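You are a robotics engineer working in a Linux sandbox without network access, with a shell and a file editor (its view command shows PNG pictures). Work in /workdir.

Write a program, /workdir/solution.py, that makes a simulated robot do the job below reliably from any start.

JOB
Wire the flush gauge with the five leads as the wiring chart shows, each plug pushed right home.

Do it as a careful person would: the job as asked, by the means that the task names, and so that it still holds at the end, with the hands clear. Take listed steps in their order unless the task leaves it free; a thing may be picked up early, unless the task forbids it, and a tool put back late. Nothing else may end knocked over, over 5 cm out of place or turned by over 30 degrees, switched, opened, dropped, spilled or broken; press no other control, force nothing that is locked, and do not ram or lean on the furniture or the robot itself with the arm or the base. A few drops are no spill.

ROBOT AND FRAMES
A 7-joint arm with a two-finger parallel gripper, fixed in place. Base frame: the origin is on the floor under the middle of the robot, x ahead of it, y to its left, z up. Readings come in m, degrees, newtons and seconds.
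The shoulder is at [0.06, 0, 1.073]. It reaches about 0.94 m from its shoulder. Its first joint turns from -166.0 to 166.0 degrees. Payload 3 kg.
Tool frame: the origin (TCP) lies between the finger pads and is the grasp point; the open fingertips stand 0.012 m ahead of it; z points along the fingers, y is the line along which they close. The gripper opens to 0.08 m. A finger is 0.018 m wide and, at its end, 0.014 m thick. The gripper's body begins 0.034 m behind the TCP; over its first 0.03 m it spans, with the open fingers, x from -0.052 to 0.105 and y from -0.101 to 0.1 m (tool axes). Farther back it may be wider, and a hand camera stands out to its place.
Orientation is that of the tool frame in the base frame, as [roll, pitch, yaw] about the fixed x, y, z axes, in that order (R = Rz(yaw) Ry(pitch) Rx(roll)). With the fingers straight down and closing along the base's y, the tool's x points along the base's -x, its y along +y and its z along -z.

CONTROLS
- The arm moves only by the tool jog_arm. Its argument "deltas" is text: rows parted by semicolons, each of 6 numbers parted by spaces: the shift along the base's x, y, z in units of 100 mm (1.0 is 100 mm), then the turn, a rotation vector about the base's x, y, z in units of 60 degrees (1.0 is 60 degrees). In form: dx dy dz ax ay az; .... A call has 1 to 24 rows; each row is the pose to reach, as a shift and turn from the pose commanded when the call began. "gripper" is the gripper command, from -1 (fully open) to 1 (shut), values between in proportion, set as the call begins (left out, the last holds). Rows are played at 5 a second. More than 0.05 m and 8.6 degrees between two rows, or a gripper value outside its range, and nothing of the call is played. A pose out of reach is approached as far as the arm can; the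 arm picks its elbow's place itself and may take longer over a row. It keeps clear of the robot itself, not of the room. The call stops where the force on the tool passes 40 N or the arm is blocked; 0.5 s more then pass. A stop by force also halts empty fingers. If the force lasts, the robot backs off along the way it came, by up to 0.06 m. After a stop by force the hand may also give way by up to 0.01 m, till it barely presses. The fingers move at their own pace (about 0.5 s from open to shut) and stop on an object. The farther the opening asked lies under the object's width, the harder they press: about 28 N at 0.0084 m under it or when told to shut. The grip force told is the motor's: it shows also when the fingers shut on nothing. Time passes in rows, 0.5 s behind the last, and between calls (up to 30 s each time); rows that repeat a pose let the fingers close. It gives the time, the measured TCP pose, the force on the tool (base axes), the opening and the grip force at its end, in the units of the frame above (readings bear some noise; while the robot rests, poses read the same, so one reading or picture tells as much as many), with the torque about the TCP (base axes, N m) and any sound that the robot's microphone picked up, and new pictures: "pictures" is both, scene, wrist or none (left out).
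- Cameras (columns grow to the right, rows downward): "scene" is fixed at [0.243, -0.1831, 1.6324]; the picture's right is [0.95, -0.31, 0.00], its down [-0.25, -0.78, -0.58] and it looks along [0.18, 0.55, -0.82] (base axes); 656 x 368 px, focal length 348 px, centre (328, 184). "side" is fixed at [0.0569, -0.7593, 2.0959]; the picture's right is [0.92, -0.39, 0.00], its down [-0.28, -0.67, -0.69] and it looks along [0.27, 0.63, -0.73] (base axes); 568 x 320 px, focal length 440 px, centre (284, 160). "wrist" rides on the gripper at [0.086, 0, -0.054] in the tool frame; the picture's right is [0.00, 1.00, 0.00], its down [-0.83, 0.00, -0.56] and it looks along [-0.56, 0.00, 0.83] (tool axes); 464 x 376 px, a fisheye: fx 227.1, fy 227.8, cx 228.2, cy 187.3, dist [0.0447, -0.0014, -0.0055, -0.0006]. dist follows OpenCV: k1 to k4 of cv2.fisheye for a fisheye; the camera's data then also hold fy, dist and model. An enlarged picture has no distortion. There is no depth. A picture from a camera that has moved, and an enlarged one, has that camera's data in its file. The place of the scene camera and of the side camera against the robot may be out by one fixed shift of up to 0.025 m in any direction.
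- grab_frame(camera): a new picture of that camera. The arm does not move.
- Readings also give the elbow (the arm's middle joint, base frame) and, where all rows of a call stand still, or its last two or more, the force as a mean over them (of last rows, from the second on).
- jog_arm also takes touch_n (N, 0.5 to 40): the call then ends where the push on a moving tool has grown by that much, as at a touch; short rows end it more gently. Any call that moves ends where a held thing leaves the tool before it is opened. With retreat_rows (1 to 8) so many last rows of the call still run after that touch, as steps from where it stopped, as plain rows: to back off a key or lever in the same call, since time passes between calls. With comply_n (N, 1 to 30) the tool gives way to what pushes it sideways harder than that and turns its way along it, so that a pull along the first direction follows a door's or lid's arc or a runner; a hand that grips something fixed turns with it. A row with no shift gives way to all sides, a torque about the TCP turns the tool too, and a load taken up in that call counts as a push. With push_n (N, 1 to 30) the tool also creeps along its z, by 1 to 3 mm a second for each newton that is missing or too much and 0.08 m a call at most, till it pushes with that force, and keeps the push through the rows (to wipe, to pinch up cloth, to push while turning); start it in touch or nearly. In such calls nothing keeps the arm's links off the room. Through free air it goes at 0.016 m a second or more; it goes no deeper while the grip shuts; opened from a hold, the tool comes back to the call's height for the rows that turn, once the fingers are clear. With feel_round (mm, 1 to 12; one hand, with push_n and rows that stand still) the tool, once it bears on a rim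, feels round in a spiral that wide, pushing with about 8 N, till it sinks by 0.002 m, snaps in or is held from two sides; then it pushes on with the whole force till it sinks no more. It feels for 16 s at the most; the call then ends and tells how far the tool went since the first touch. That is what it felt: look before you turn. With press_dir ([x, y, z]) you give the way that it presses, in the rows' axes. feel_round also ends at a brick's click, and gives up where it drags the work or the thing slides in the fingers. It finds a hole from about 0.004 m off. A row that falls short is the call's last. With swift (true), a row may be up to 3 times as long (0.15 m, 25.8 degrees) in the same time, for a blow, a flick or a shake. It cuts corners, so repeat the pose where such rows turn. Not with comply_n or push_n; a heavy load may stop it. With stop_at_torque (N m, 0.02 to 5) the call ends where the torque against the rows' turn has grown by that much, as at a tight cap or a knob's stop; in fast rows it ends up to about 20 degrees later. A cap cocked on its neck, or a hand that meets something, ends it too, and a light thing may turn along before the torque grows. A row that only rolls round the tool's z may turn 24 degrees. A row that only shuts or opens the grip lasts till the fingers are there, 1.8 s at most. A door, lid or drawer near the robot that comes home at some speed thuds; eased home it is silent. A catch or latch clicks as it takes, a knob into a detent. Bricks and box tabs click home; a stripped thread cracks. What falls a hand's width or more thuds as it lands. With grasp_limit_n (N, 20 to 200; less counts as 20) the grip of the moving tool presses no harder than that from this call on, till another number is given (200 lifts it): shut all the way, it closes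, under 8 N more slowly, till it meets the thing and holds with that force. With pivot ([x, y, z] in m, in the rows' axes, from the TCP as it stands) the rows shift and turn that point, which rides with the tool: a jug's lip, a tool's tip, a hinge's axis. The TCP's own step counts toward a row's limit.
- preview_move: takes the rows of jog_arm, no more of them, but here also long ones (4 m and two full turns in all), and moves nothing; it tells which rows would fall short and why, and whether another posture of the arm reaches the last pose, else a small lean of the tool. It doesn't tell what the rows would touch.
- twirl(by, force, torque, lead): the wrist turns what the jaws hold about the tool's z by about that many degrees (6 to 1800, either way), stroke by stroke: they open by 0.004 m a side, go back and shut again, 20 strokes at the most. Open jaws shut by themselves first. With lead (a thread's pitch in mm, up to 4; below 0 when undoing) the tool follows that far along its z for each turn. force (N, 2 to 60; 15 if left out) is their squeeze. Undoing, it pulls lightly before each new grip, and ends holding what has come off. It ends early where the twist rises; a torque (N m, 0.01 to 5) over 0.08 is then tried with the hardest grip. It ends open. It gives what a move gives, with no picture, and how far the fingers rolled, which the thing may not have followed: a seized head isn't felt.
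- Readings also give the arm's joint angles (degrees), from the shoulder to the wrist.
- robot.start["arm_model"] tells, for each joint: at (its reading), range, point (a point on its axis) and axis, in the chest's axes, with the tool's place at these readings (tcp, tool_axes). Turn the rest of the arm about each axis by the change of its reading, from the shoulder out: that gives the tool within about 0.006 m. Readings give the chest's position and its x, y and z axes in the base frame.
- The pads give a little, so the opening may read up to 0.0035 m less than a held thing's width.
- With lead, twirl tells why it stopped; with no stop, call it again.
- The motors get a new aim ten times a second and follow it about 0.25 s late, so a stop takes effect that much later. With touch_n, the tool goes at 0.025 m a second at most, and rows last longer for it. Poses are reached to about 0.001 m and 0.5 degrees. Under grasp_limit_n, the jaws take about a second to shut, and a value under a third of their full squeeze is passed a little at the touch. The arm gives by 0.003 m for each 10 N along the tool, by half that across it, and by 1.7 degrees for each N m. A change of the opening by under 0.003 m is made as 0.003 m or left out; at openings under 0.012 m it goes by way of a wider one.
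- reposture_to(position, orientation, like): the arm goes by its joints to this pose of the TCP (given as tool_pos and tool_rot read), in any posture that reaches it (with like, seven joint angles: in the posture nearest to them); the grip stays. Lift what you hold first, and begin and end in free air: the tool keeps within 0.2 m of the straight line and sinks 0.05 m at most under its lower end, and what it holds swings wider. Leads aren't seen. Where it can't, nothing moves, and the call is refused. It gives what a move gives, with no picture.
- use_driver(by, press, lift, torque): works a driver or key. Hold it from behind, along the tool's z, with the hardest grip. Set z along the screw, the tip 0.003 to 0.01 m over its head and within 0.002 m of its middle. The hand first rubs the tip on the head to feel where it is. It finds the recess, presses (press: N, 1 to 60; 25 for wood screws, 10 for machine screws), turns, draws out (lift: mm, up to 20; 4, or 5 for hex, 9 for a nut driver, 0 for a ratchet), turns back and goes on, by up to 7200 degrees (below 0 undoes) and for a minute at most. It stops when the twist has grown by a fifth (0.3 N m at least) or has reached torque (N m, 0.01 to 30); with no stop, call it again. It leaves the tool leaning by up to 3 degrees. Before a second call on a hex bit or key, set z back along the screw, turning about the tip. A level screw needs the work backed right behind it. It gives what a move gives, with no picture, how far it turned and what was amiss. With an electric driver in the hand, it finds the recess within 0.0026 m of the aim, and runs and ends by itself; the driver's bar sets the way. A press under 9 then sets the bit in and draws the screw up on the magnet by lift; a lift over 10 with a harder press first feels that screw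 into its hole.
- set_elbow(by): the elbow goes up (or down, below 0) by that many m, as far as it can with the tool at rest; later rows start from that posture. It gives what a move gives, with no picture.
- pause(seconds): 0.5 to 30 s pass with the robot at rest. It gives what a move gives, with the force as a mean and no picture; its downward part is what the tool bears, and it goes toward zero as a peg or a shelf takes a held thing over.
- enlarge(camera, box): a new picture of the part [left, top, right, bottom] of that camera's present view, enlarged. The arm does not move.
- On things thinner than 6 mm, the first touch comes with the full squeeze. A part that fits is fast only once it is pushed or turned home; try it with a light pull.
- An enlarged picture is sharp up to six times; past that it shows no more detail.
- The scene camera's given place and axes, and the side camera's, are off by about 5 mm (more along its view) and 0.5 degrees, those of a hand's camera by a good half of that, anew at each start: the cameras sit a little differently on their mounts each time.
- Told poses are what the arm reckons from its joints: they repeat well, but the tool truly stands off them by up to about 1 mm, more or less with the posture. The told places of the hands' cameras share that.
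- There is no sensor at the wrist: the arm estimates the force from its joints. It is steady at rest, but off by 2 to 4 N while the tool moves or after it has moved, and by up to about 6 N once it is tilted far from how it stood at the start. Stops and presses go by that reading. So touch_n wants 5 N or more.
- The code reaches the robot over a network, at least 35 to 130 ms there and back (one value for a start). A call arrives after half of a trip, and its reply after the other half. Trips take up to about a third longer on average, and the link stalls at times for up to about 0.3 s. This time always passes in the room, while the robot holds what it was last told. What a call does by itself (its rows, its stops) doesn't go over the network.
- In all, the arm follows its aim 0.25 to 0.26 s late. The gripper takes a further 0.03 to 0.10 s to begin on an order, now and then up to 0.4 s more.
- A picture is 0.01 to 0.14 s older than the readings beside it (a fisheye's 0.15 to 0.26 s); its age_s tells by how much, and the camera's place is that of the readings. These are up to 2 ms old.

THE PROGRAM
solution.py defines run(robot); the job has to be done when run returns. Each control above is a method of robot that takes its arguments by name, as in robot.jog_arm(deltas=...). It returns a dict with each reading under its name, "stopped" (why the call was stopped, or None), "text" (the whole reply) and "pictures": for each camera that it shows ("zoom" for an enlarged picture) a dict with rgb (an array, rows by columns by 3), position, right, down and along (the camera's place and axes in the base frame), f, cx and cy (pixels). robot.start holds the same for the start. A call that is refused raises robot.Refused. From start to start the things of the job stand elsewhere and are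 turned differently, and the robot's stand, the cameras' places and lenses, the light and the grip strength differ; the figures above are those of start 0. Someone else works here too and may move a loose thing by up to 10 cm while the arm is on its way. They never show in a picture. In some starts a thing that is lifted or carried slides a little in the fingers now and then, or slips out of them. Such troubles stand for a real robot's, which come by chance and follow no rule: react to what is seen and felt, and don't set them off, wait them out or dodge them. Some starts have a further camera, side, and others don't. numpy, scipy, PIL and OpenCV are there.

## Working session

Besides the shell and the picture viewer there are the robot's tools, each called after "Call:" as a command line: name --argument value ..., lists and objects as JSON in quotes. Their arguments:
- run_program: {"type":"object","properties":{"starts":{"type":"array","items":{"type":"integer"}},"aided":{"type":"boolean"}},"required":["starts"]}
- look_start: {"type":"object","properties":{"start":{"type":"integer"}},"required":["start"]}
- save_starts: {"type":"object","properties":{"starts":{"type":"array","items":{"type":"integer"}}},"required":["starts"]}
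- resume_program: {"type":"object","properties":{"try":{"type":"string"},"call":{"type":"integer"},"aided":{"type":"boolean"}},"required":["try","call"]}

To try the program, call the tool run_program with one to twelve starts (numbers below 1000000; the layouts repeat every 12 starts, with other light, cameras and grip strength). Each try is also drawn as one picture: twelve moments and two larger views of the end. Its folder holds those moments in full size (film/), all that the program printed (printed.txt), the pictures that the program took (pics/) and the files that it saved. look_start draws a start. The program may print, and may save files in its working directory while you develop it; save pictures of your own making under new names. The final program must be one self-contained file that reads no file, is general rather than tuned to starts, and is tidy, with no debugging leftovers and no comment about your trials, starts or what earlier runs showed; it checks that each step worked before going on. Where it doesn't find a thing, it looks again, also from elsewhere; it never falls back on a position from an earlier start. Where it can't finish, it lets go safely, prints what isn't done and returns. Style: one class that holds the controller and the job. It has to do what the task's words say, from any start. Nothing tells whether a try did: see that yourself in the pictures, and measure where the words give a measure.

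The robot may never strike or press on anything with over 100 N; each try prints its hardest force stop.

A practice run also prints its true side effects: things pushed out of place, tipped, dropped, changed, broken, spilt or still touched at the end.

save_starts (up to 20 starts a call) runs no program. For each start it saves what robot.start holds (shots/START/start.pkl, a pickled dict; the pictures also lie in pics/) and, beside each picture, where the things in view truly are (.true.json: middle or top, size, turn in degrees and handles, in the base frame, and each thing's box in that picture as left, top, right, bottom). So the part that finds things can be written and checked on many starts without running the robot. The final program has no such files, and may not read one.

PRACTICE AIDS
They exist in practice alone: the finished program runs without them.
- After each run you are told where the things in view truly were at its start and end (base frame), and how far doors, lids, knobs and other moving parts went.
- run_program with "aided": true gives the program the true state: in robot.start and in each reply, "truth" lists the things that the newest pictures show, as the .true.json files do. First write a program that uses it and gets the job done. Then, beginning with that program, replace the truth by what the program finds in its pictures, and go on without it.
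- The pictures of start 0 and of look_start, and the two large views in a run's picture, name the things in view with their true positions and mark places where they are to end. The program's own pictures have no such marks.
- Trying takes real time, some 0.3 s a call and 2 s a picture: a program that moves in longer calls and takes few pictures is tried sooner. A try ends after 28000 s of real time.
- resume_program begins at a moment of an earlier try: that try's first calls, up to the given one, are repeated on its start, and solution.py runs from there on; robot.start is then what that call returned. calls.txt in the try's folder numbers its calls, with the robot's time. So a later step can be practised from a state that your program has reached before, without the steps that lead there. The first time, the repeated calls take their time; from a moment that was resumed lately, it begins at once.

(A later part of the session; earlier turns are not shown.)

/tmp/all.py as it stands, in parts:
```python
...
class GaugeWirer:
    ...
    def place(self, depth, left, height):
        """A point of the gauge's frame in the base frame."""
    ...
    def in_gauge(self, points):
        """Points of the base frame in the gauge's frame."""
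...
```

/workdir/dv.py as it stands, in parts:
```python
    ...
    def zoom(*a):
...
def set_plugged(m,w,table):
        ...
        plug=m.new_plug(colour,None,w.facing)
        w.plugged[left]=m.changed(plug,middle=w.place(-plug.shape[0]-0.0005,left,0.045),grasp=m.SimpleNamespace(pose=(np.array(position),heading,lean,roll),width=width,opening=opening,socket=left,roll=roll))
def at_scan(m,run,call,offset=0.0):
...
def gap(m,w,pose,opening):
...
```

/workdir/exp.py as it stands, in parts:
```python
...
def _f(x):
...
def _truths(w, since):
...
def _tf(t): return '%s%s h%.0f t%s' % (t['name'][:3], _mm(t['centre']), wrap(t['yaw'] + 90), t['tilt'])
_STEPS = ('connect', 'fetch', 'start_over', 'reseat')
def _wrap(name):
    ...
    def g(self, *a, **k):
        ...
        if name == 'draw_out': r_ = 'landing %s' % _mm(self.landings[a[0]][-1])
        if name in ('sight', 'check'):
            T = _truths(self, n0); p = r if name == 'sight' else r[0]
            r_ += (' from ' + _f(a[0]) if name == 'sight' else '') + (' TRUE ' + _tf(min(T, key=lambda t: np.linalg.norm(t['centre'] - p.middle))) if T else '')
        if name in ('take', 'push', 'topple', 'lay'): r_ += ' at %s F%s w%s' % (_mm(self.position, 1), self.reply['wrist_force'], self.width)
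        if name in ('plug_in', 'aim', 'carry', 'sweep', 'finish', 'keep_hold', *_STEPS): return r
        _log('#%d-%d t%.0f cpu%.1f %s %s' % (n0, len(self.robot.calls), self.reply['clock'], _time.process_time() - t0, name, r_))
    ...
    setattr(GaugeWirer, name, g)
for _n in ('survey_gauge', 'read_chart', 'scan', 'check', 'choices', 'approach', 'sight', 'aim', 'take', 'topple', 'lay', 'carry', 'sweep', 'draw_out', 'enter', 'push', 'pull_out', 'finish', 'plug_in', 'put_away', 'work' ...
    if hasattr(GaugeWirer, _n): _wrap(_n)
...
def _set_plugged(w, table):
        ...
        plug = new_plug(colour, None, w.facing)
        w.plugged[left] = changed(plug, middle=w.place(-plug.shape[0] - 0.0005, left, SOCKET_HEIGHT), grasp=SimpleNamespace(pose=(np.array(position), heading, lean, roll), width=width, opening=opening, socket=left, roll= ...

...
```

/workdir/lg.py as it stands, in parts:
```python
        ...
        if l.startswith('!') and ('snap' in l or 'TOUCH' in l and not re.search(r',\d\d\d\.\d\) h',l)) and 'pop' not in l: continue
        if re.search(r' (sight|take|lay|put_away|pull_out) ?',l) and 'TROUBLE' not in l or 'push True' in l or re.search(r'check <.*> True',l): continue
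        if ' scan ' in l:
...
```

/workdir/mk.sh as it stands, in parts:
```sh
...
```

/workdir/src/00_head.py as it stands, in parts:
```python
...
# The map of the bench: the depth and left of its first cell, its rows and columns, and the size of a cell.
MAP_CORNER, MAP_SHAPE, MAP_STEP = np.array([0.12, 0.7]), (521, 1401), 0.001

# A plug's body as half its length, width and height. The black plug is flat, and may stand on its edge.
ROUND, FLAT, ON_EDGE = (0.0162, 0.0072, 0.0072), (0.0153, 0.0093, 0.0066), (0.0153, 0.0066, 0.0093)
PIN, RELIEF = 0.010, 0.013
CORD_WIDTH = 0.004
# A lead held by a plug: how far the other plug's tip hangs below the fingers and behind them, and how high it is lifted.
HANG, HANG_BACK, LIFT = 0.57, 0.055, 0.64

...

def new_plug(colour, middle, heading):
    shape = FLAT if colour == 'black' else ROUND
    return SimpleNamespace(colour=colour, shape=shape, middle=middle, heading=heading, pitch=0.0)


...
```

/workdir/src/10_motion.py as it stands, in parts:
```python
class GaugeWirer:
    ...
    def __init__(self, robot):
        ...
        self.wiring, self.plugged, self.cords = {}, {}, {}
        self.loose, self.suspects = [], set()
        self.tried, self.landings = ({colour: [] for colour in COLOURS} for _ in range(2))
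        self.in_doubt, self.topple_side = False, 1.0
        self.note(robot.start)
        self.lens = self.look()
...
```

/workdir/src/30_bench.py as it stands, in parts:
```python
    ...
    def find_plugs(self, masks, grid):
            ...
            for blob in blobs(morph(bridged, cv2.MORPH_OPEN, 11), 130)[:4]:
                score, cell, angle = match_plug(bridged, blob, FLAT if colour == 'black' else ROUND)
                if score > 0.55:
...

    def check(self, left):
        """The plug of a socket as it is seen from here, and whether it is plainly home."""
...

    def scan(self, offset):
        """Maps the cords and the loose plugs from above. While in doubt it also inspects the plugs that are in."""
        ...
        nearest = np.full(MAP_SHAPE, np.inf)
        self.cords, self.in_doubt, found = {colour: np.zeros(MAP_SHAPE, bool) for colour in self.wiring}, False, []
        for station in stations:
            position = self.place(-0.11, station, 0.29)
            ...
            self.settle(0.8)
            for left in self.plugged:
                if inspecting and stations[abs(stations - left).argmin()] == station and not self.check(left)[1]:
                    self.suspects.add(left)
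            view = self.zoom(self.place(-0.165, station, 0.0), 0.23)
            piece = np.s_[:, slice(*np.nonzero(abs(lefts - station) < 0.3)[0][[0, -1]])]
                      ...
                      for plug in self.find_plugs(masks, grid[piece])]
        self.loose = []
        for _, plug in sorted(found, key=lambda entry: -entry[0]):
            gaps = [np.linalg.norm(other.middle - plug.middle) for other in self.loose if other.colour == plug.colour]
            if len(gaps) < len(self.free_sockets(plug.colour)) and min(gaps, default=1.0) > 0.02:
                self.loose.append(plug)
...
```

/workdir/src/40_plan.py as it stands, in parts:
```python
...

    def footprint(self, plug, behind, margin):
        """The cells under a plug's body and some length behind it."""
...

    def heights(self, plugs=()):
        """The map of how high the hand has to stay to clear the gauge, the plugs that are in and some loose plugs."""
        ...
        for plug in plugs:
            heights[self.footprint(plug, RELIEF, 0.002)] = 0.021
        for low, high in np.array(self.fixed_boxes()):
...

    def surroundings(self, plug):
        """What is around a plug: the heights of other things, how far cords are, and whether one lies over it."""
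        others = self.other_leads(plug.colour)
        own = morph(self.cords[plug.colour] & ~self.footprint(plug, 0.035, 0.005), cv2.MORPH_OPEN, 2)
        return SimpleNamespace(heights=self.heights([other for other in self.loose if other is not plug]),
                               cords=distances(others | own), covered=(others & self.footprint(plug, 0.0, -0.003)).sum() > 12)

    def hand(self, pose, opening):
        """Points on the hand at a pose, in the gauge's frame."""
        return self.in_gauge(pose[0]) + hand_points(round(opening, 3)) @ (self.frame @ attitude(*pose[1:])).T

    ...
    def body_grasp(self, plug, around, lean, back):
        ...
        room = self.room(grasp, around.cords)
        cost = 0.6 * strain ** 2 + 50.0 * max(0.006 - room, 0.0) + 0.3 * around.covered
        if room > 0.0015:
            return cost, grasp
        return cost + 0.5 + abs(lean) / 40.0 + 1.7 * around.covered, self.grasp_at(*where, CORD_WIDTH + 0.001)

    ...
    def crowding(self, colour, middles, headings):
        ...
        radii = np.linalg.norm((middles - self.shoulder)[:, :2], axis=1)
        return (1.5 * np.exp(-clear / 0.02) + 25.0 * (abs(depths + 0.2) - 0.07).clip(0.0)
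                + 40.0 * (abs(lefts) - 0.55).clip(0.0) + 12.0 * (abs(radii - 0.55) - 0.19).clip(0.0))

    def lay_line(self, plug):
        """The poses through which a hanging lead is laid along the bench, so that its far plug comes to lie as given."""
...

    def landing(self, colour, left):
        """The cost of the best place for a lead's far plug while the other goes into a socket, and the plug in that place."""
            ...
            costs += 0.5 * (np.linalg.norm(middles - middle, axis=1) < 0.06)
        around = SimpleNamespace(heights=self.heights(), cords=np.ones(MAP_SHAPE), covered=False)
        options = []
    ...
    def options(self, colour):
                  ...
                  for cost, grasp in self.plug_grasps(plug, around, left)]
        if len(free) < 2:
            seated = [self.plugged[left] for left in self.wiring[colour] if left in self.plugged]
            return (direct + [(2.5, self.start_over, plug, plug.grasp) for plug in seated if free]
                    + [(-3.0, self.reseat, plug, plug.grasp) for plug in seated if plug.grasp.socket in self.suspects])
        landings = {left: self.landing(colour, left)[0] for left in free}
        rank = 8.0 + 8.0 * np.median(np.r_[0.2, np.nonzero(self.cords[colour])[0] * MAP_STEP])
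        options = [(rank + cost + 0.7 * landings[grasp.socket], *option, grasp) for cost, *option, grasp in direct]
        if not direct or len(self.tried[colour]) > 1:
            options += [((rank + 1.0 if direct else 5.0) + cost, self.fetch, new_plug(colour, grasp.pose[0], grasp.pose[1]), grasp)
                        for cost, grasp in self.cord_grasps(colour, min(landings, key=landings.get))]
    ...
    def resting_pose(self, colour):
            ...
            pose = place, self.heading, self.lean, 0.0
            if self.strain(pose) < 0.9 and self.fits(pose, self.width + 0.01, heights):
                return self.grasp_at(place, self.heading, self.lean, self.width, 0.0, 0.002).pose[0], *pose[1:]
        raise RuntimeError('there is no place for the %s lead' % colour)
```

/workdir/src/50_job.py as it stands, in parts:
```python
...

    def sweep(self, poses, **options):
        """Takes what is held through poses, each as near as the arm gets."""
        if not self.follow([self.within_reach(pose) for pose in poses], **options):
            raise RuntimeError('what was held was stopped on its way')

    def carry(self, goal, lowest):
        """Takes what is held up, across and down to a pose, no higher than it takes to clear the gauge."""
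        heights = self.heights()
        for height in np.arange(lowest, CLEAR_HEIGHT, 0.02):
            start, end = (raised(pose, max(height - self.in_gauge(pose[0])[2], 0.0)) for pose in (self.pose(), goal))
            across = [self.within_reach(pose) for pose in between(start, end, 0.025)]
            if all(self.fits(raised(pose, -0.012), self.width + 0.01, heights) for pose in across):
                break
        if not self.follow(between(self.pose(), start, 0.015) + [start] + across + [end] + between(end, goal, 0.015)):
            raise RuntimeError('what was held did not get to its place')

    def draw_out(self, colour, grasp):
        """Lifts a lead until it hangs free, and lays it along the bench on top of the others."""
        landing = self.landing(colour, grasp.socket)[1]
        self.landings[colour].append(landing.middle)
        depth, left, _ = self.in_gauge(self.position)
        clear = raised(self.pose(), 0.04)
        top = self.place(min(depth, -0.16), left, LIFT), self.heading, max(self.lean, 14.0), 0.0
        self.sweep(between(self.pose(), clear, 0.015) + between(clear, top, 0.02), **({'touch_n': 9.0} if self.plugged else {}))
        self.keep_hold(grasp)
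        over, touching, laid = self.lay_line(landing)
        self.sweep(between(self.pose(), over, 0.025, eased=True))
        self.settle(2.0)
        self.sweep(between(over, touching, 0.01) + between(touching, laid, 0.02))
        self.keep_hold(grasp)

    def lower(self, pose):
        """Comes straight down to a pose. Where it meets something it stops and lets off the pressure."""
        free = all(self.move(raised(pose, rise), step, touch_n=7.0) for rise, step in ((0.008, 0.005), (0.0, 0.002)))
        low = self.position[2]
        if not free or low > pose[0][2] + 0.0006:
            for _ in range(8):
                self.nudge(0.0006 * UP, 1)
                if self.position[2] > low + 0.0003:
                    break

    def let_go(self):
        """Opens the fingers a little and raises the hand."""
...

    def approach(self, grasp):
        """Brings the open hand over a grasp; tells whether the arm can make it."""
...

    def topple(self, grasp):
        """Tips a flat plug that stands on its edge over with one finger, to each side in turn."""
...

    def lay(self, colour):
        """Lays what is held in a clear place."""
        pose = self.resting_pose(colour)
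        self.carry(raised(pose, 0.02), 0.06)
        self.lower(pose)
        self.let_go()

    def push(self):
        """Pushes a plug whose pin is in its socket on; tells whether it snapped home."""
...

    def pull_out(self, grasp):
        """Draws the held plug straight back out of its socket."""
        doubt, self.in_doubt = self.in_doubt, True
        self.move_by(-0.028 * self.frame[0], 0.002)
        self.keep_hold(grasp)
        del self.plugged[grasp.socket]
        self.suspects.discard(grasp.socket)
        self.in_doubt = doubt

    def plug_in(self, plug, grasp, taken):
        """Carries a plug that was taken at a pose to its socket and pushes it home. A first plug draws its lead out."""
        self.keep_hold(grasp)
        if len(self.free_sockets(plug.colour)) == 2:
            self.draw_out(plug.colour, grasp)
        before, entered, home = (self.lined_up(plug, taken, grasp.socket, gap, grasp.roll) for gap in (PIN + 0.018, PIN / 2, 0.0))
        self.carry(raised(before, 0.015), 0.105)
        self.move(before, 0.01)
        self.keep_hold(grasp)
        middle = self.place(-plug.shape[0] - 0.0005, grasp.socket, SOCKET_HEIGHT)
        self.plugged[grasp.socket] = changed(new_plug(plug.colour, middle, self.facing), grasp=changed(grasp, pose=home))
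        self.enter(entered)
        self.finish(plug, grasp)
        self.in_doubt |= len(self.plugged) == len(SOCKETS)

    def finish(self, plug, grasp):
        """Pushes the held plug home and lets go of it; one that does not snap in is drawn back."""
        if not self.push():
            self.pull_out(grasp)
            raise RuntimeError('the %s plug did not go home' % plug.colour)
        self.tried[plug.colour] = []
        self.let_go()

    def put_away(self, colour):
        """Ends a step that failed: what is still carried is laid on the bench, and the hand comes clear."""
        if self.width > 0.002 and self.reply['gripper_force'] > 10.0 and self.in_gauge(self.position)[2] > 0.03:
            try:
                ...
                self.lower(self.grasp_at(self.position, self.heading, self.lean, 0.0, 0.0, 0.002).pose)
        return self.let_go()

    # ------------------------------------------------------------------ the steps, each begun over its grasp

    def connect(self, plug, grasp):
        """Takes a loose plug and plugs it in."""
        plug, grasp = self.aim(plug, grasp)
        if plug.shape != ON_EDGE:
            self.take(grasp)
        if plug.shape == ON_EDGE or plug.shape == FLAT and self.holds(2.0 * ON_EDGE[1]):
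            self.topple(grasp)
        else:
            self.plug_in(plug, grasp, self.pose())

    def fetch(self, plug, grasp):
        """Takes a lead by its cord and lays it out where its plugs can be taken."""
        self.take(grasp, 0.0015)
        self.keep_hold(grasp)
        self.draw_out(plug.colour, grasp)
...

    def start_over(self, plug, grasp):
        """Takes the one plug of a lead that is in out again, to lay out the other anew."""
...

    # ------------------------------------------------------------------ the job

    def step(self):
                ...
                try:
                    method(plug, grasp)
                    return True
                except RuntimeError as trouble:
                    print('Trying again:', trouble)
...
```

View /workdir/v/a.png

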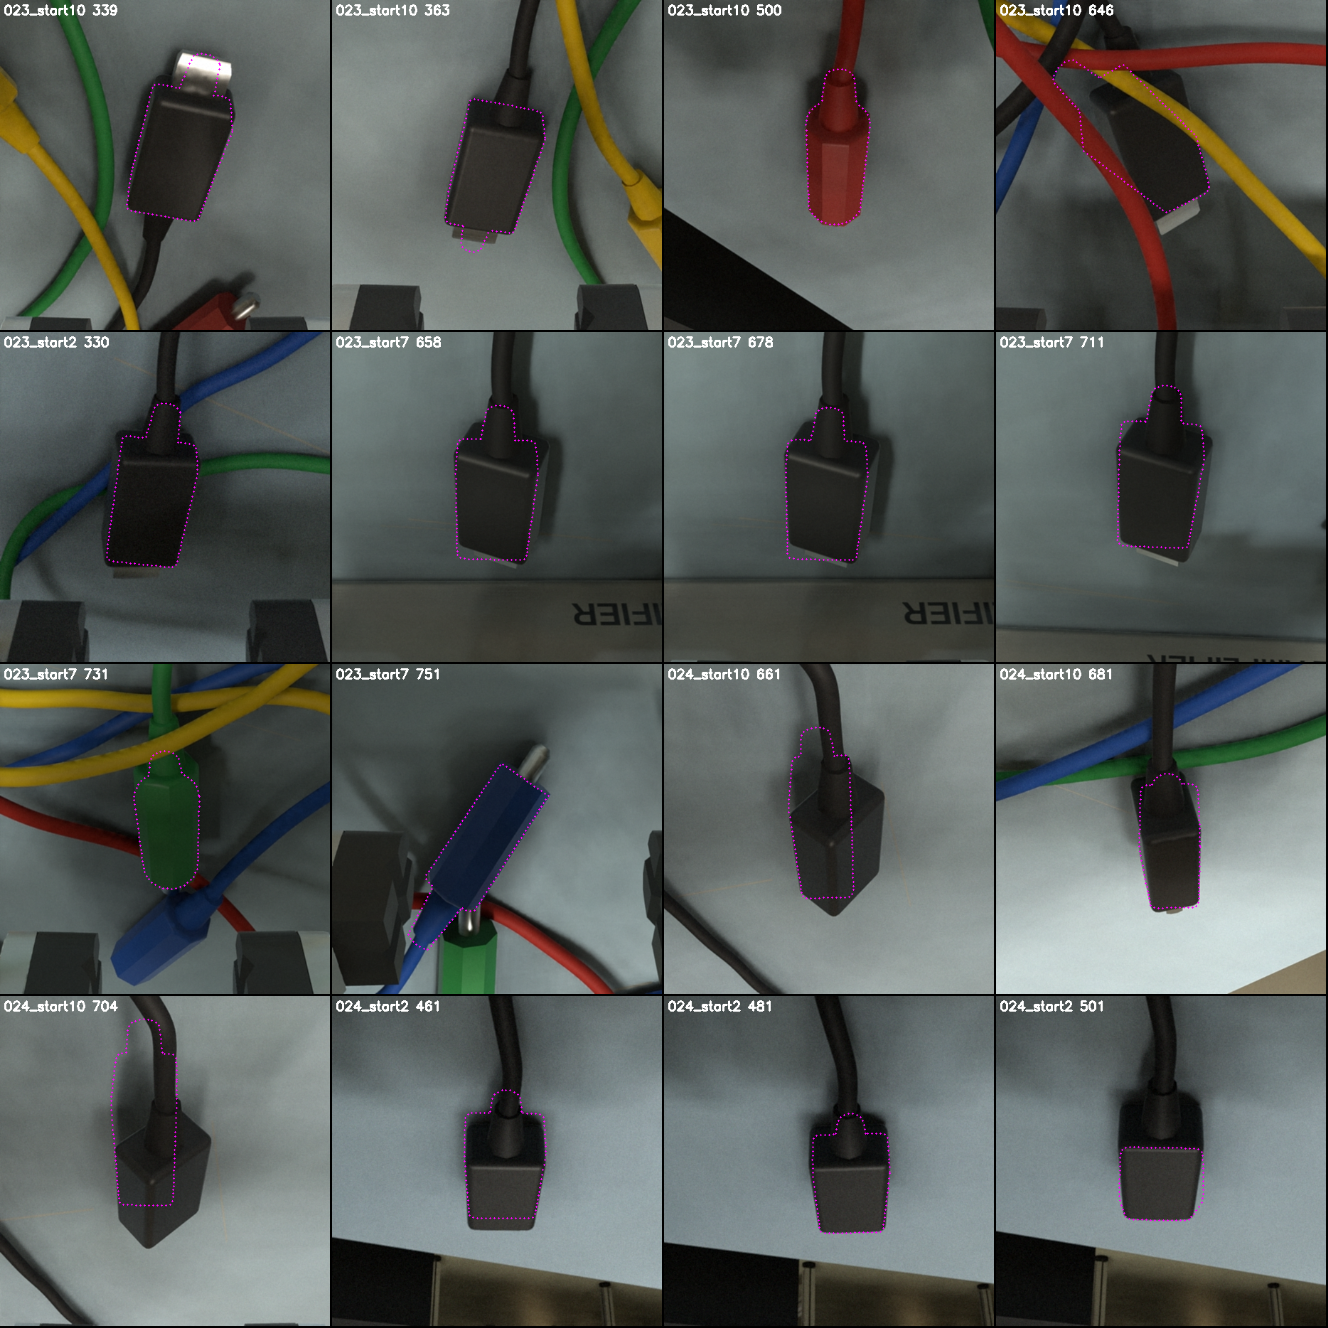

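```bash
cd /workdir && python - <<'EOF'
def edit(p, *pairs):
    s=open(p).read()
    for a,b in pairs:
        assert s.count(a)==1,(p,a,s.count(a)); s=s.replace(a,b)
    open(p,'w').write(s)
def cut(p,a,b,new):
    s=open(p).read(); i=s.index(a); j=s.index(b,i) if b else len(s); open(p,'w').write(s[:i]+new+s[j:])

edit('src/00_head.py',("HANG, HANG_BACK, LIFT = 0.57, 0.055, 0.64","HANG, HANG_BACK, LIFT = 0.585, 0.064, 0.645"),
     ("PIN, RELIEF = 0.010, 0.013\n","PIN, RELIEF, STANDS_OUT = 0.010, 0.013, 0.0325\n"))
edit('src/10_motion.py',("self.loose, self.suspects = [], set()","self.loose, self.suspects = [], {}"),
     ("        self.in_doubt, self.topple_side = False, 1.0\n","        self.in_doubt = False\n"))

cut('src/30_bench.py','    def check(','    def scan(','''    def gap(self, left):
        """How far the plug of a socket is seen to stand out from home; NaN if it is not seen there."""
        plug = self.plugged[left]
        guess = changed(plug, middle=plug.middle - 0.004 * self.frame[0])
        seen = fit_plug(guess, self.zoom(guess.middle, 0.04), along=8.0, left=3.0, turn=12.0)
        plain = seen.score > 0.45 and askew(seen.heading, self.facing) < 5.0
        return (plug.middle - seen.middle) @ self.frame[0] if plain else np.nan

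''')
edit('src/30_bench.py',
("        self.cords, self.in_doubt, found = {colour: np.zeros(MAP_SHAPE, bool) for colour in self.wiring}, False, []\n",
 "        self.cords, self.in_doubt = {colour: np.zeros(MAP_SHAPE, bool) for colour in self.wiring}, False\n        found, gaps = [], {}\n"),
("""            for left in self.plugged:
                if inspecting and stations[abs(stations - left).argmin()] == station and not self.check(left)[1]:
                    self.suspects.add(left)
""","""            if inspecting:
                gaps |= {left: self.gap(left) for left in self.plugged if stations[abs(stations - left).argmin()] == station}
"""),
("""        self.loose = []
""","""        usual = min(np.nanmedian([0.0, *gaps.values()]), 0.001)
        self.suspects |= {left: np.nan_to_num(gap) for left, gap in gaps.items() if not gap < usual + 0.0013}
        self.loose = []
"""),
("            gaps = [np.linalg.norm(other.middle - plug.middle) for other in self.loose if other.colour == plug.colour]\n            if len(gaps) < len(self.free_sockets(plug.colour)) and min(gaps, default=1.0) > 0.02:",
 "            apart = [np.linalg.norm(other.middle - plug.middle) for other in self.loose if other.colour == plug.colour]\n            if len(apart) < len(self.free_sockets(plug.colour)) and min(apart, default=1.0) > 0.02:"))

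cut('src/40_plan.py','    def footprint(','    def heights(','''    def footprint(self, plug, before, behind, margin):
        """The cells under a plug's body, made longer at its ends and wider."""
        length, width, _ = plug.shape
        corners = [(along, side * (width + margin), 0.0) for along, side in (
            (length + before, 1), (length + before, -1), (-length - behind, -1), (-length - behind, 1))]
        rows, columns = cells(self.in_gauge(plug.middle + corners @ plug_axes(plug.heading, 0.0).T))
        return cv2.fillConvexPoly(np.zeros(MAP_SHAPE, np.uint8), np.c_[columns, rows].astype(np.int32), 1) > 0

''')
cut('src/40_plan.py','    def surroundings(','    def hand(','''    def surroundings(self, plug):
        """What is around a plug: the heights of other things, how far cords are, and a cost for cords that lie over it."""
        others = self.other_leads(plug.colour)
        own = morph(self.cords[plug.colour] & ~self.footprint(plug, 0.005, 0.04, 0.005), cv2.MORPH_OPEN, 2)
        over_body, over_ends = ((others & self.footprint(plug, *sizes)).sum() > 10
                                for sizes in ((-0.003, -0.003, -0.003), (PIN, RELIEF, 0.002 - plug.shape[1])))
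        return SimpleNamespace(heights=self.heights([other for other in self.loose if other is not plug]),
                               cords=distances(others | own), cover=4.0 * over_body + 0.7 * over_ends)

''')
cut('src/40_plan.py','    def lay_line(','    def landing(','''    def lay_line(self, plug, across=False):
        """The poses through which a hanging lead is laid along the bench, so that its far plug comes to lie as given.

        The hand heads along the line, which lays a flat plug as the held one is turned, or across it.
        """
        heading = self.facing + (0.0 if across else max(wrap(plug.heading + 180.0 - self.facing), -70.0))
        over = np.r_[plug.middle[:2], self.origin[2]] + HANG_BACK * ahead(heading)
        return [(over + (plug.shape[0] + PIN - along) * ahead(plug.heading) + (HANG + rise) * UP, heading, 14.0, 0.0)
                for along, rise in ((0.0, LIFT - HANG), (0.0, 0.02), (0.015, -0.015), (0.1, -0.04), (0.37, -0.315))]

''')
cut('src/40_plan.py','        if len(free) < 2:\n            seated','        landings = {','''        if len(free) < 2:
            seated = [self.plugged[left] for left in self.wiring[colour] if left in self.plugged]
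            return direct + [(-3.0 if plug.grasp.socket in self.suspects else 2.5, self.replug, plug, plug.grasp)
                             for plug in seated if free or plug.grasp.socket in self.suspects]
''')
edit('src/40_plan.py',
("self.footprint(plug, RELIEF, 0.002)","self.footprint(plug, 0.002, RELIEF, 0.002)"),
("+ 0.3 * around.covered\n","+ 0.025 * max(lean - 14.0, 0.0) + around.cover\n"),
("abs(lean) / 40.0 + 1.7 * around.covered,","abs(lean) / 40.0,"),
("covered=False","cover=0.0"),
("(abs(depths + 0.2) - 0.07)","(abs(depths + 0.19) - 0.06)"),
("        if not direct or len(self.tried[colour]) > 1:\n            options += [((rank + 1.0 if direct else 5.0)",
 "        if min([np.inf] + [option[0] for option in direct]) > 3.0 or len(self.tried[colour]) > 1:\n            options += [((rank + 1.5 if direct else 5.0)"),
("self.fits(pose, self.width + 0.01, heights):\n                return","self.fits(pose, self.width + 0.025, heights):\n                return"))

cut('src/50_job.py','    def sweep(','    def lower(','''    def sweep(self, poses, **options):
        """Takes what is held through poses, each as near as the arm gets; tells whether it got to the last."""
        return self.follow([self.within_reach(pose) for pose in poses], **options)

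    def carry(self, goal, lowest, **options):
        """Takes what is held up, across and down to a pose, no higher than it takes to clear the gauge."""
        heights = self.heights()
        for height in np.arange(lowest, CLEAR_HEIGHT, 0.02):
            start, end = (raised(pose, max(height - self.in_gauge(pose[0])[2], 0.0)) for pose in (self.pose(), goal))
            across = [self.within_reach(pose) for pose in between(start, end, 0.025)]
            if all(self.fits(raised(pose, -0.012), self.width + 0.01, heights) for pose in across):
                break
        way = between(self.pose(), start, 0.015) + [start] + across + [end] + between(end, goal, 0.015)
        if not self.follow(way, **options):
            raise RuntimeError('what was held did not get to its place')

    def hoist(self, colour, grasp):
        """Lifts a lead slowly until it hangs free. Where it catches it is let down a little and lifted once more."""
        depth, left, _ = self.in_gauge(self.position)
        top = self.place(min(depth, -0.16), left, LIFT), self.heading, max(self.lean, 14.0), 0.0
        self.move_by(0.025 * UP, 0.01)
        for force in (6.0, min(6.0 + 1.5 * len(self.tried[colour]), 15.0)):
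            clear = raised(self.pose(), 0.02)
            free = self.sweep([clear] + between(clear, top, 0.029), touch_n=force if self.plugged else 15.0)
            self.keep_hold(grasp)
            if free:
                return
            self.in_doubt = True
            self.move_by(-np.clip(self.in_gauge(self.position)[2] - 0.1, 0.0, 0.06) * UP, 0.015)
        raise RuntimeError('the %s lead is caught' % colour)

    def draw_out(self, colour, grasp, across=False):
        """Lifts a lead clear of the others and lays it along the bench on top of them, its far plug first."""
        landing = self.landing(colour, grasp.socket)[1]
        self.landings[colour].append(landing.middle)
        self.hoist(colour, grasp)
        line = self.lay_line(landing, across)
        way = [pose for leg in zip(line, line[1:], (0.005, 0.002, 0.008, 0.018)) for pose in between(*leg)]
        if not (self.sweep(between(self.pose(), line[0], 0.02, eased=True) + line[:1] * 5) and self.sweep(way)):
            raise RuntimeError('the %s lead was stopped on its way' % colour)
        self.keep_hold(grasp)

''')
cut('src/50_job.py','    def let_go(','    def approach(','''    def let_go(self, room=0.009, back=0.0):
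        """Opens the fingers by some room, draws them back from the gauge and raises the hand."""
        self.grip(min(self.width + room, 0.08))
        if back > 0.0:
            self.move_by(-back * self.frame[0], 0.004)
        self.move_by(0.05 * UP, 0.012)

''')
cut('src/50_job.py','    def topple(','    def push(','''    def lay(self, colour):
        """Lays what is held in a clear place."""
        pose = self.resting_pose(colour)
        self.carry(raised(pose, 0.02), 0.06, touch_n=7.0)
        self.lower(pose)
        self.let_go(0.025)

''')
cut('src/50_job.py','    def pull_out(','    def put_away(','''    def pull_out(self, grasp):
        """Draws the held plug straight back out of its socket."""
        doubt = self.in_doubt
        self.move_by(-0.028 * self.frame[0], 0.002)
        self.in_doubt = True
        self.keep_hold(grasp)
        self.in_doubt = doubt
        del self.plugged[grasp.socket]

    def in_hand(self, plug):
        """The held plug as it sits in the fingers, which are lined up before its socket."""
        self.settle(0.8)
        return fit_plug(plug, self.zoom(plug.middle, 0.035), along=8.0, up=6.0, pitch=20.0)

    def plug_in(self, plug, grasp, taken):
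        """Carries a plug that was taken at a pose to its socket and pushes it home. A first plug draws its lead out."""
        self.keep_hold(grasp)
        left = grasp.socket
        if len(self.free_sockets(plug.colour)) == 2:
            self.draw_out(plug.colour, grasp)
        before, entered, home = (self.lined_up(plug, taken, left, gap, grasp.roll) for gap in (PIN + 0.018, PIN / 2, 0.0))
        self.carry(raised(before, 0.015), 0.105)
        self.move(before, 0.01)
        self.keep_hold(grasp)
        self.in_hand(new_plug(plug.colour, self.place(-PIN - 0.018 - plug.shape[0], left, SOCKET_HEIGHT), self.facing))
        middle = self.place(plug.shape[0] - STANDS_OUT, left, SOCKET_HEIGHT)
        self.plugged[left] = changed(new_plug(plug.colour, middle, self.facing), grasp=changed(grasp, pose=home))
        self.enter(entered)
        if not self.push():
            self.pull_out(grasp)
            raise RuntimeError('the %s plug did not go home' % plug.colour)
        self.tried[plug.colour] = []
        self.let_go(back=(self.position - home[0]) @ self.frame[0] + 0.002)

''')
cut('src/50_job.py','    def connect(','    def fetch(','''    def connect(self, plug, grasp):
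        """Takes a loose plug and plugs it in. A flat plug on its edge serves to lay its lead's other plug flat."""
        plug, grasp = self.aim(plug, grasp)
        self.take(grasp)
        if plug.colour != 'black' or not self.holds(2.0 * ON_EDGE[1]):
            self.plug_in(changed(plug, shape=shape_of(plug.colour)), grasp, self.pose())
        elif len(self.free_sockets(plug.colour)) == 2:
            self.draw_out(plug.colour, changed(grasp, width=self.width), across=True)
            self.lay(plug.colour)
        else:
            self.tried[plug.colour] += [grasp.pose[0]] * 3
            raise RuntimeError('the black plug stands on its edge')

''')
cut('src/50_job.py','    def start_over(','    # ------------------------------------------------------------------ the job','''    def replug(self, plug, grasp):
        """Feels for a plug in its socket, draws it out and plugs it in anew: to lay its lead out again, or to get it home."""
        shift = -self.suspects.get(grasp.socket, 0.0) * self.frame[0]
        self.take(changed(grasp, pose=(grasp.pose[0] + shift, *grasp.pose[1:])))
        self.suspects.pop(grasp.socket, None)
        if not self.holds(grasp.width):
            del self.plugged[grasp.socket]
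            raise RuntimeError('the %s plug has come out' % plug.colour)
        taken = self.pose()
        self.pull_out(grasp)
        self.plug_in(changed(plug, middle=plug.middle + shift), grasp, taken)

''')
edit('src/50_job.py',
("                    method(plug, grasp)\n","                    method(plug, grasp)\n                    self.in_doubt |= len(self.plugged) == len(SOCKETS) and method == self.connect\n"),
("        return self.let_go()\n","        return self.let_go(0.02)\n"))
edit('src/00_head.py',("""def new_plug(colour, middle, heading):
    shape = FLAT if colour == 'black' else ROUND
    return SimpleNamespace(colour=colour, shape=shape, middle=middle, heading=heading, pitch=0.0)
""","""def shape_of(colour):
    return FLAT if colour == 'black' else ROUND


def new_plug(colour, middle, heading):
    return SimpleNamespace(colour=colour, shape=shape_of(colour), middle=middle, heading=heading, pitch=0.0)
"""))
edit('src/30_bench.py',("blob, FLAT if colour == 'black' else ROUND)","blob, shape_of(colour))"))
edit('exp.py',("_STEPS = ('connect', 'fetch', 'start_over', 'reseat')","_STEPS = ('connect', 'fetch', 'replug')"),
("""        if name in ('sight', 'check'):
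            T = _truths(self, n0); p = r if name == 'sight' else r[0]
            r_ += (' from ' + _f(a[0]) if name == 'sight' else '') + (""","""        if name == 'gap':
            if abs(r) < 0.001: return r
            r_ = '%s %.1f' % (a[0], r * 1000)
        if name in ('sight', 'in_hand'):
            T = _truths(self, n0); p = r
            r_ += ' from ' + _f(a[0]) + ("""),
("'check', 'choices'","'gap', 'in_hand', 'hoist', 'choices'"),
("if name in ('plug_in', 'aim',","if name in ('plug_in', 'hoist', 'aim',"),
("middle=w.place(-plug.shape[0] - 0.0005,","middle=w.place(plug.shape[0] - STANDS_OUT,"))
edit('dv.py',("middle=w.place(-plug.shape[0]-0.0005,","middle=w.place(plug.shape[0]-m.STANDS_OUT,"))
edit('t_plan.py',("'start_over'","'replug'"))
edit('lg.py',("(sight|take|lay|put_away|pull_out)","(sight|in_hand|take|lay|put_away|pull_out)"))
EOF
sh mk.sh; python t_plan.py 024_start0:327 024_start0:361 024_start7:576
```

```text
024_start0:327 2 cpu 0.8
   connect red <[-247.  234.   19.] h70 l21 o23 ->0.32 r12> land [-250.   50.] 0.3
024_start0:361 2 cpu 0.5
   connect red <[-270.   83.   17.] h40 l0 o23 ->0.05 r0> land [-130. -300.] 2.6
024_start7:576 2 cpu 0.0
   connect yellow <[-76.   3.  17.] h-25 l28 o23 ->0.1 r0> 
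   replug yellow <[-19. 210.  55.] h-0 l14 o23 ->0.21 r0> land [-130. -160.] 0.5
   replug black <[ -27. -400.   55.] h-0 l28 o28 ->-0.4 r0> land [-130. -140.] 0.3
```

View /workdir/v/a.png

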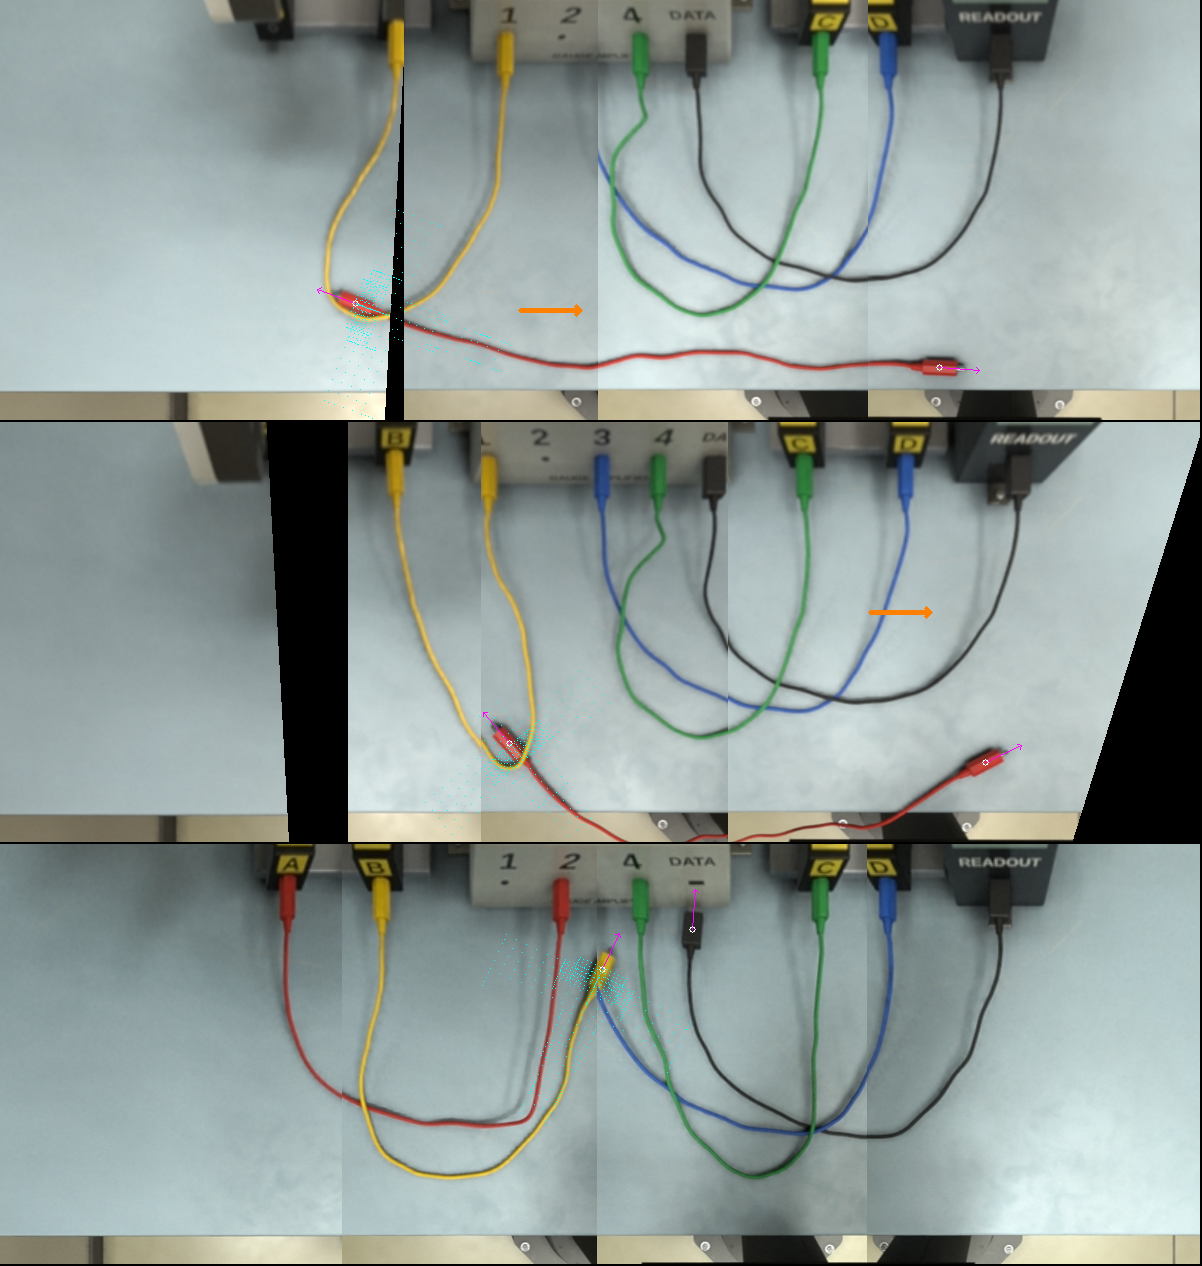

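```bash
cd /workdir && cat > ed.py <<'EOF'
def edit(p, *pairs):
    s=open(p).read()
    for a,b in pairs:
        assert s.count(a)==1,(p,a,s.count(a)); s=s.replace(a,b)
    open(p,'w').write(s)
def cut(p,a,b,new):
    s=open(p).read(); i=s.index(a); j=s.index(b,i) if b else len(s); open(p,'w').write(s[:i]+new+s[j:])
EOF
python - <<'EOF'
from ed import *
cut('src/40_plan.py','    def surroundings(','    def hand(','''    def surroundings(self, plug):
        """What is around a plug: the heights of other things, how far cords and their arches are, and whether it is covered."""
        others = self.other_leads(plug.colour)
        own = morph(self.cords[plug.colour] & ~self.footprint(plug, 0.005, 0.04, 0.005), cv2.MORPH_OPEN, 2)
        top = self.footprint(plug, -0.003, -0.003, -0.003) | self.footprint(plug, PIN, RELIEF + 0.005, 0.002 - plug.shape[1])
        arches = np.zeros(MAP_SHAPE, bool)
        for colour in {seated.colour for seated in self.plugged.values()} - {plug.colour}:
            arches[:ARCH_ROWS] |= self.cords[colour][:ARCH_ROWS]
        return SimpleNamespace(heights=self.heights([other for other in self.loose if other is not plug]),
                               cords=distances(others | own), arches=distances(arches),
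                               covered=(others & top).sum() > 10 and len(self.free_sockets(plug.colour)) == 2)

''')
edit('src/40_plan.py',("+ 0.025 * max(lean - 14.0, 0.0) + around.cover\n","""+ 0.025 * max(lean - 14.0, 0.0) + 3.5 * around.covered
        camera = self.in_gauge(grasp.pose[0] + attitude(*grasp.pose[1:]) @ CAMERA_PLACE)
        cost += 2.0 * (lean > 14.0 and around.arches[cells(camera)] < 0.035)
"""),("cords=np.ones(MAP_SHAPE), cover=0.0)","cords=np.ones(MAP_SHAPE), arches=np.ones(MAP_SHAPE), covered=False)"))
edit('src/00_head.py',("(521, 1401), 0.001\n","(521, 1401), 0.001\n# In so many of its rows the cords of the plugs that are in arch over the bench.\nARCH_ROWS = 260\n"))
EOF
sh mk.sh; python t_plan.py 024_start0:327 024_start0:361 024_start7:576 024_start0 024_start2 024_start7 024_start10
```

```text
024_start0:327 2 cpu 1.3
   fetch red <[-277.  148.   12.] h75 l0 o18 ->0.32 r0> land [-250.   50.] 0.3
   connect red <[-247.  234.   19.] h70 l21 o23 ->0.32 r12> land [-250.   50.] 0.3
024_start0:361 2 cpu 0.7
   fetch red <[-307.   52.   12.] h45 l0 o18 ->0.32 r0> land [-250.   -0.] 0.6
   connect red <[-270.   83.   17.] h40 l0 o23 ->0.05 r0> land [-130. -300.] 2.6
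024_start7:576 2 cpu 0.0
   replug yellow <[-19. 210.  55.] h-0 l14 o23 ->0.21 r0> land [-130. -160.] 0.5
   replug black <[ -27. -400.   55.] h-0 l28 o28 ->-0.4 r0> land [-130. -140.] 0.3
   connect yellow <[-76.   3.  17.] h-25 l28 o23 ->0.1 r0> 
024_start0 10 cpu 3.4
   fetch green <[-104. -380.   14.] h105 l-18 o23 ->-0.05 r0> land [-140. -460.] 0.0
   connect blue <[-105.  146.   16.] h85 l14 o23 ->-0.3 r0> land [-150.   20.] 0.1
   connect black <[-128. -314.   17.] h-105 l0 o28 ->-0.1 r0> land [-140. -520.] 0.7
   connect yellow <[-232.  330.   16.] h90 l14 o23 ->0.21 r0> land [-210. -160.] 0.3
   connect red <[-288.  251.   16.] h85 l14 o23 ->0.05 r0> land [-170. -240.] 2.0
024_start2 10 cpu 2.6
   fetch blue <[-33. 272.  14.] h90 l18 o19 ->0.0 r0> land [-170. -410.] 0.1
   fetch black <[-98.  86.  14.] h120 l-18 o27 ->-0.4 r0> land [-190.  -60.] 0.2
   connect green <[-179.  212.   16.] h100 l14 o23 ->-0.05 r0> land [-150. -460.] 0.0
   connect yellow <[-246.  233.   16.] h90 l14 o23 ->0.21 r0> land [-210. -180.] 0.2
   connect red <[-286.  426.   16.] h90 l21 o23 ->0.32 r12> land [-190.  -80.] 0.4
024_start7 10 cpu 1.5
   connect blue <[-116.  165.   16.] h95 l14 o23 ->0.0 r0> land [-150. -410.] 0.0
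   connect black <[-81. 272.  16.] h95 l14 o28 ->-0.1 r0> land [-170. -510.] 0.6
   connect yellow <[-197.  359.   16.] h100 l14 o23 ->0.21 r0> land [-160. -110.] 0.2
   connect red <[-301.  341.   16.] h90 l14 o23 ->0.05 r0> land [-250.  230.] 0.4
   connect green <[-171.  260.   17.] h80 l0 o23 ->-0.05 r0> land [-210. -460.] 0.1
024_start10 10 cpu 1.5
   fetch black <[ -29. -164.   12.] h90 l0 o20 ->-0.4 r0> land [-210.  -40.] 0.0
   connect green <[-116. -437.   16.] h-95 l14 o23 ->-0.05 r0> land [-150. -460.] 0.0
   connect yellow <[-183.  441.   17.] h90 l28 o23 ->0.21 r0> land [-210. -110.] 0.3
   connect blue <[-124. -289.   18.] h-90 l7 o23 ->-0.3 r0> land [-210.  110.] 0.0
   connect red <[-296.  349.   16.] h90 l14 o23 ->0.32 r12> land [-250.  -50.] 0.3
```

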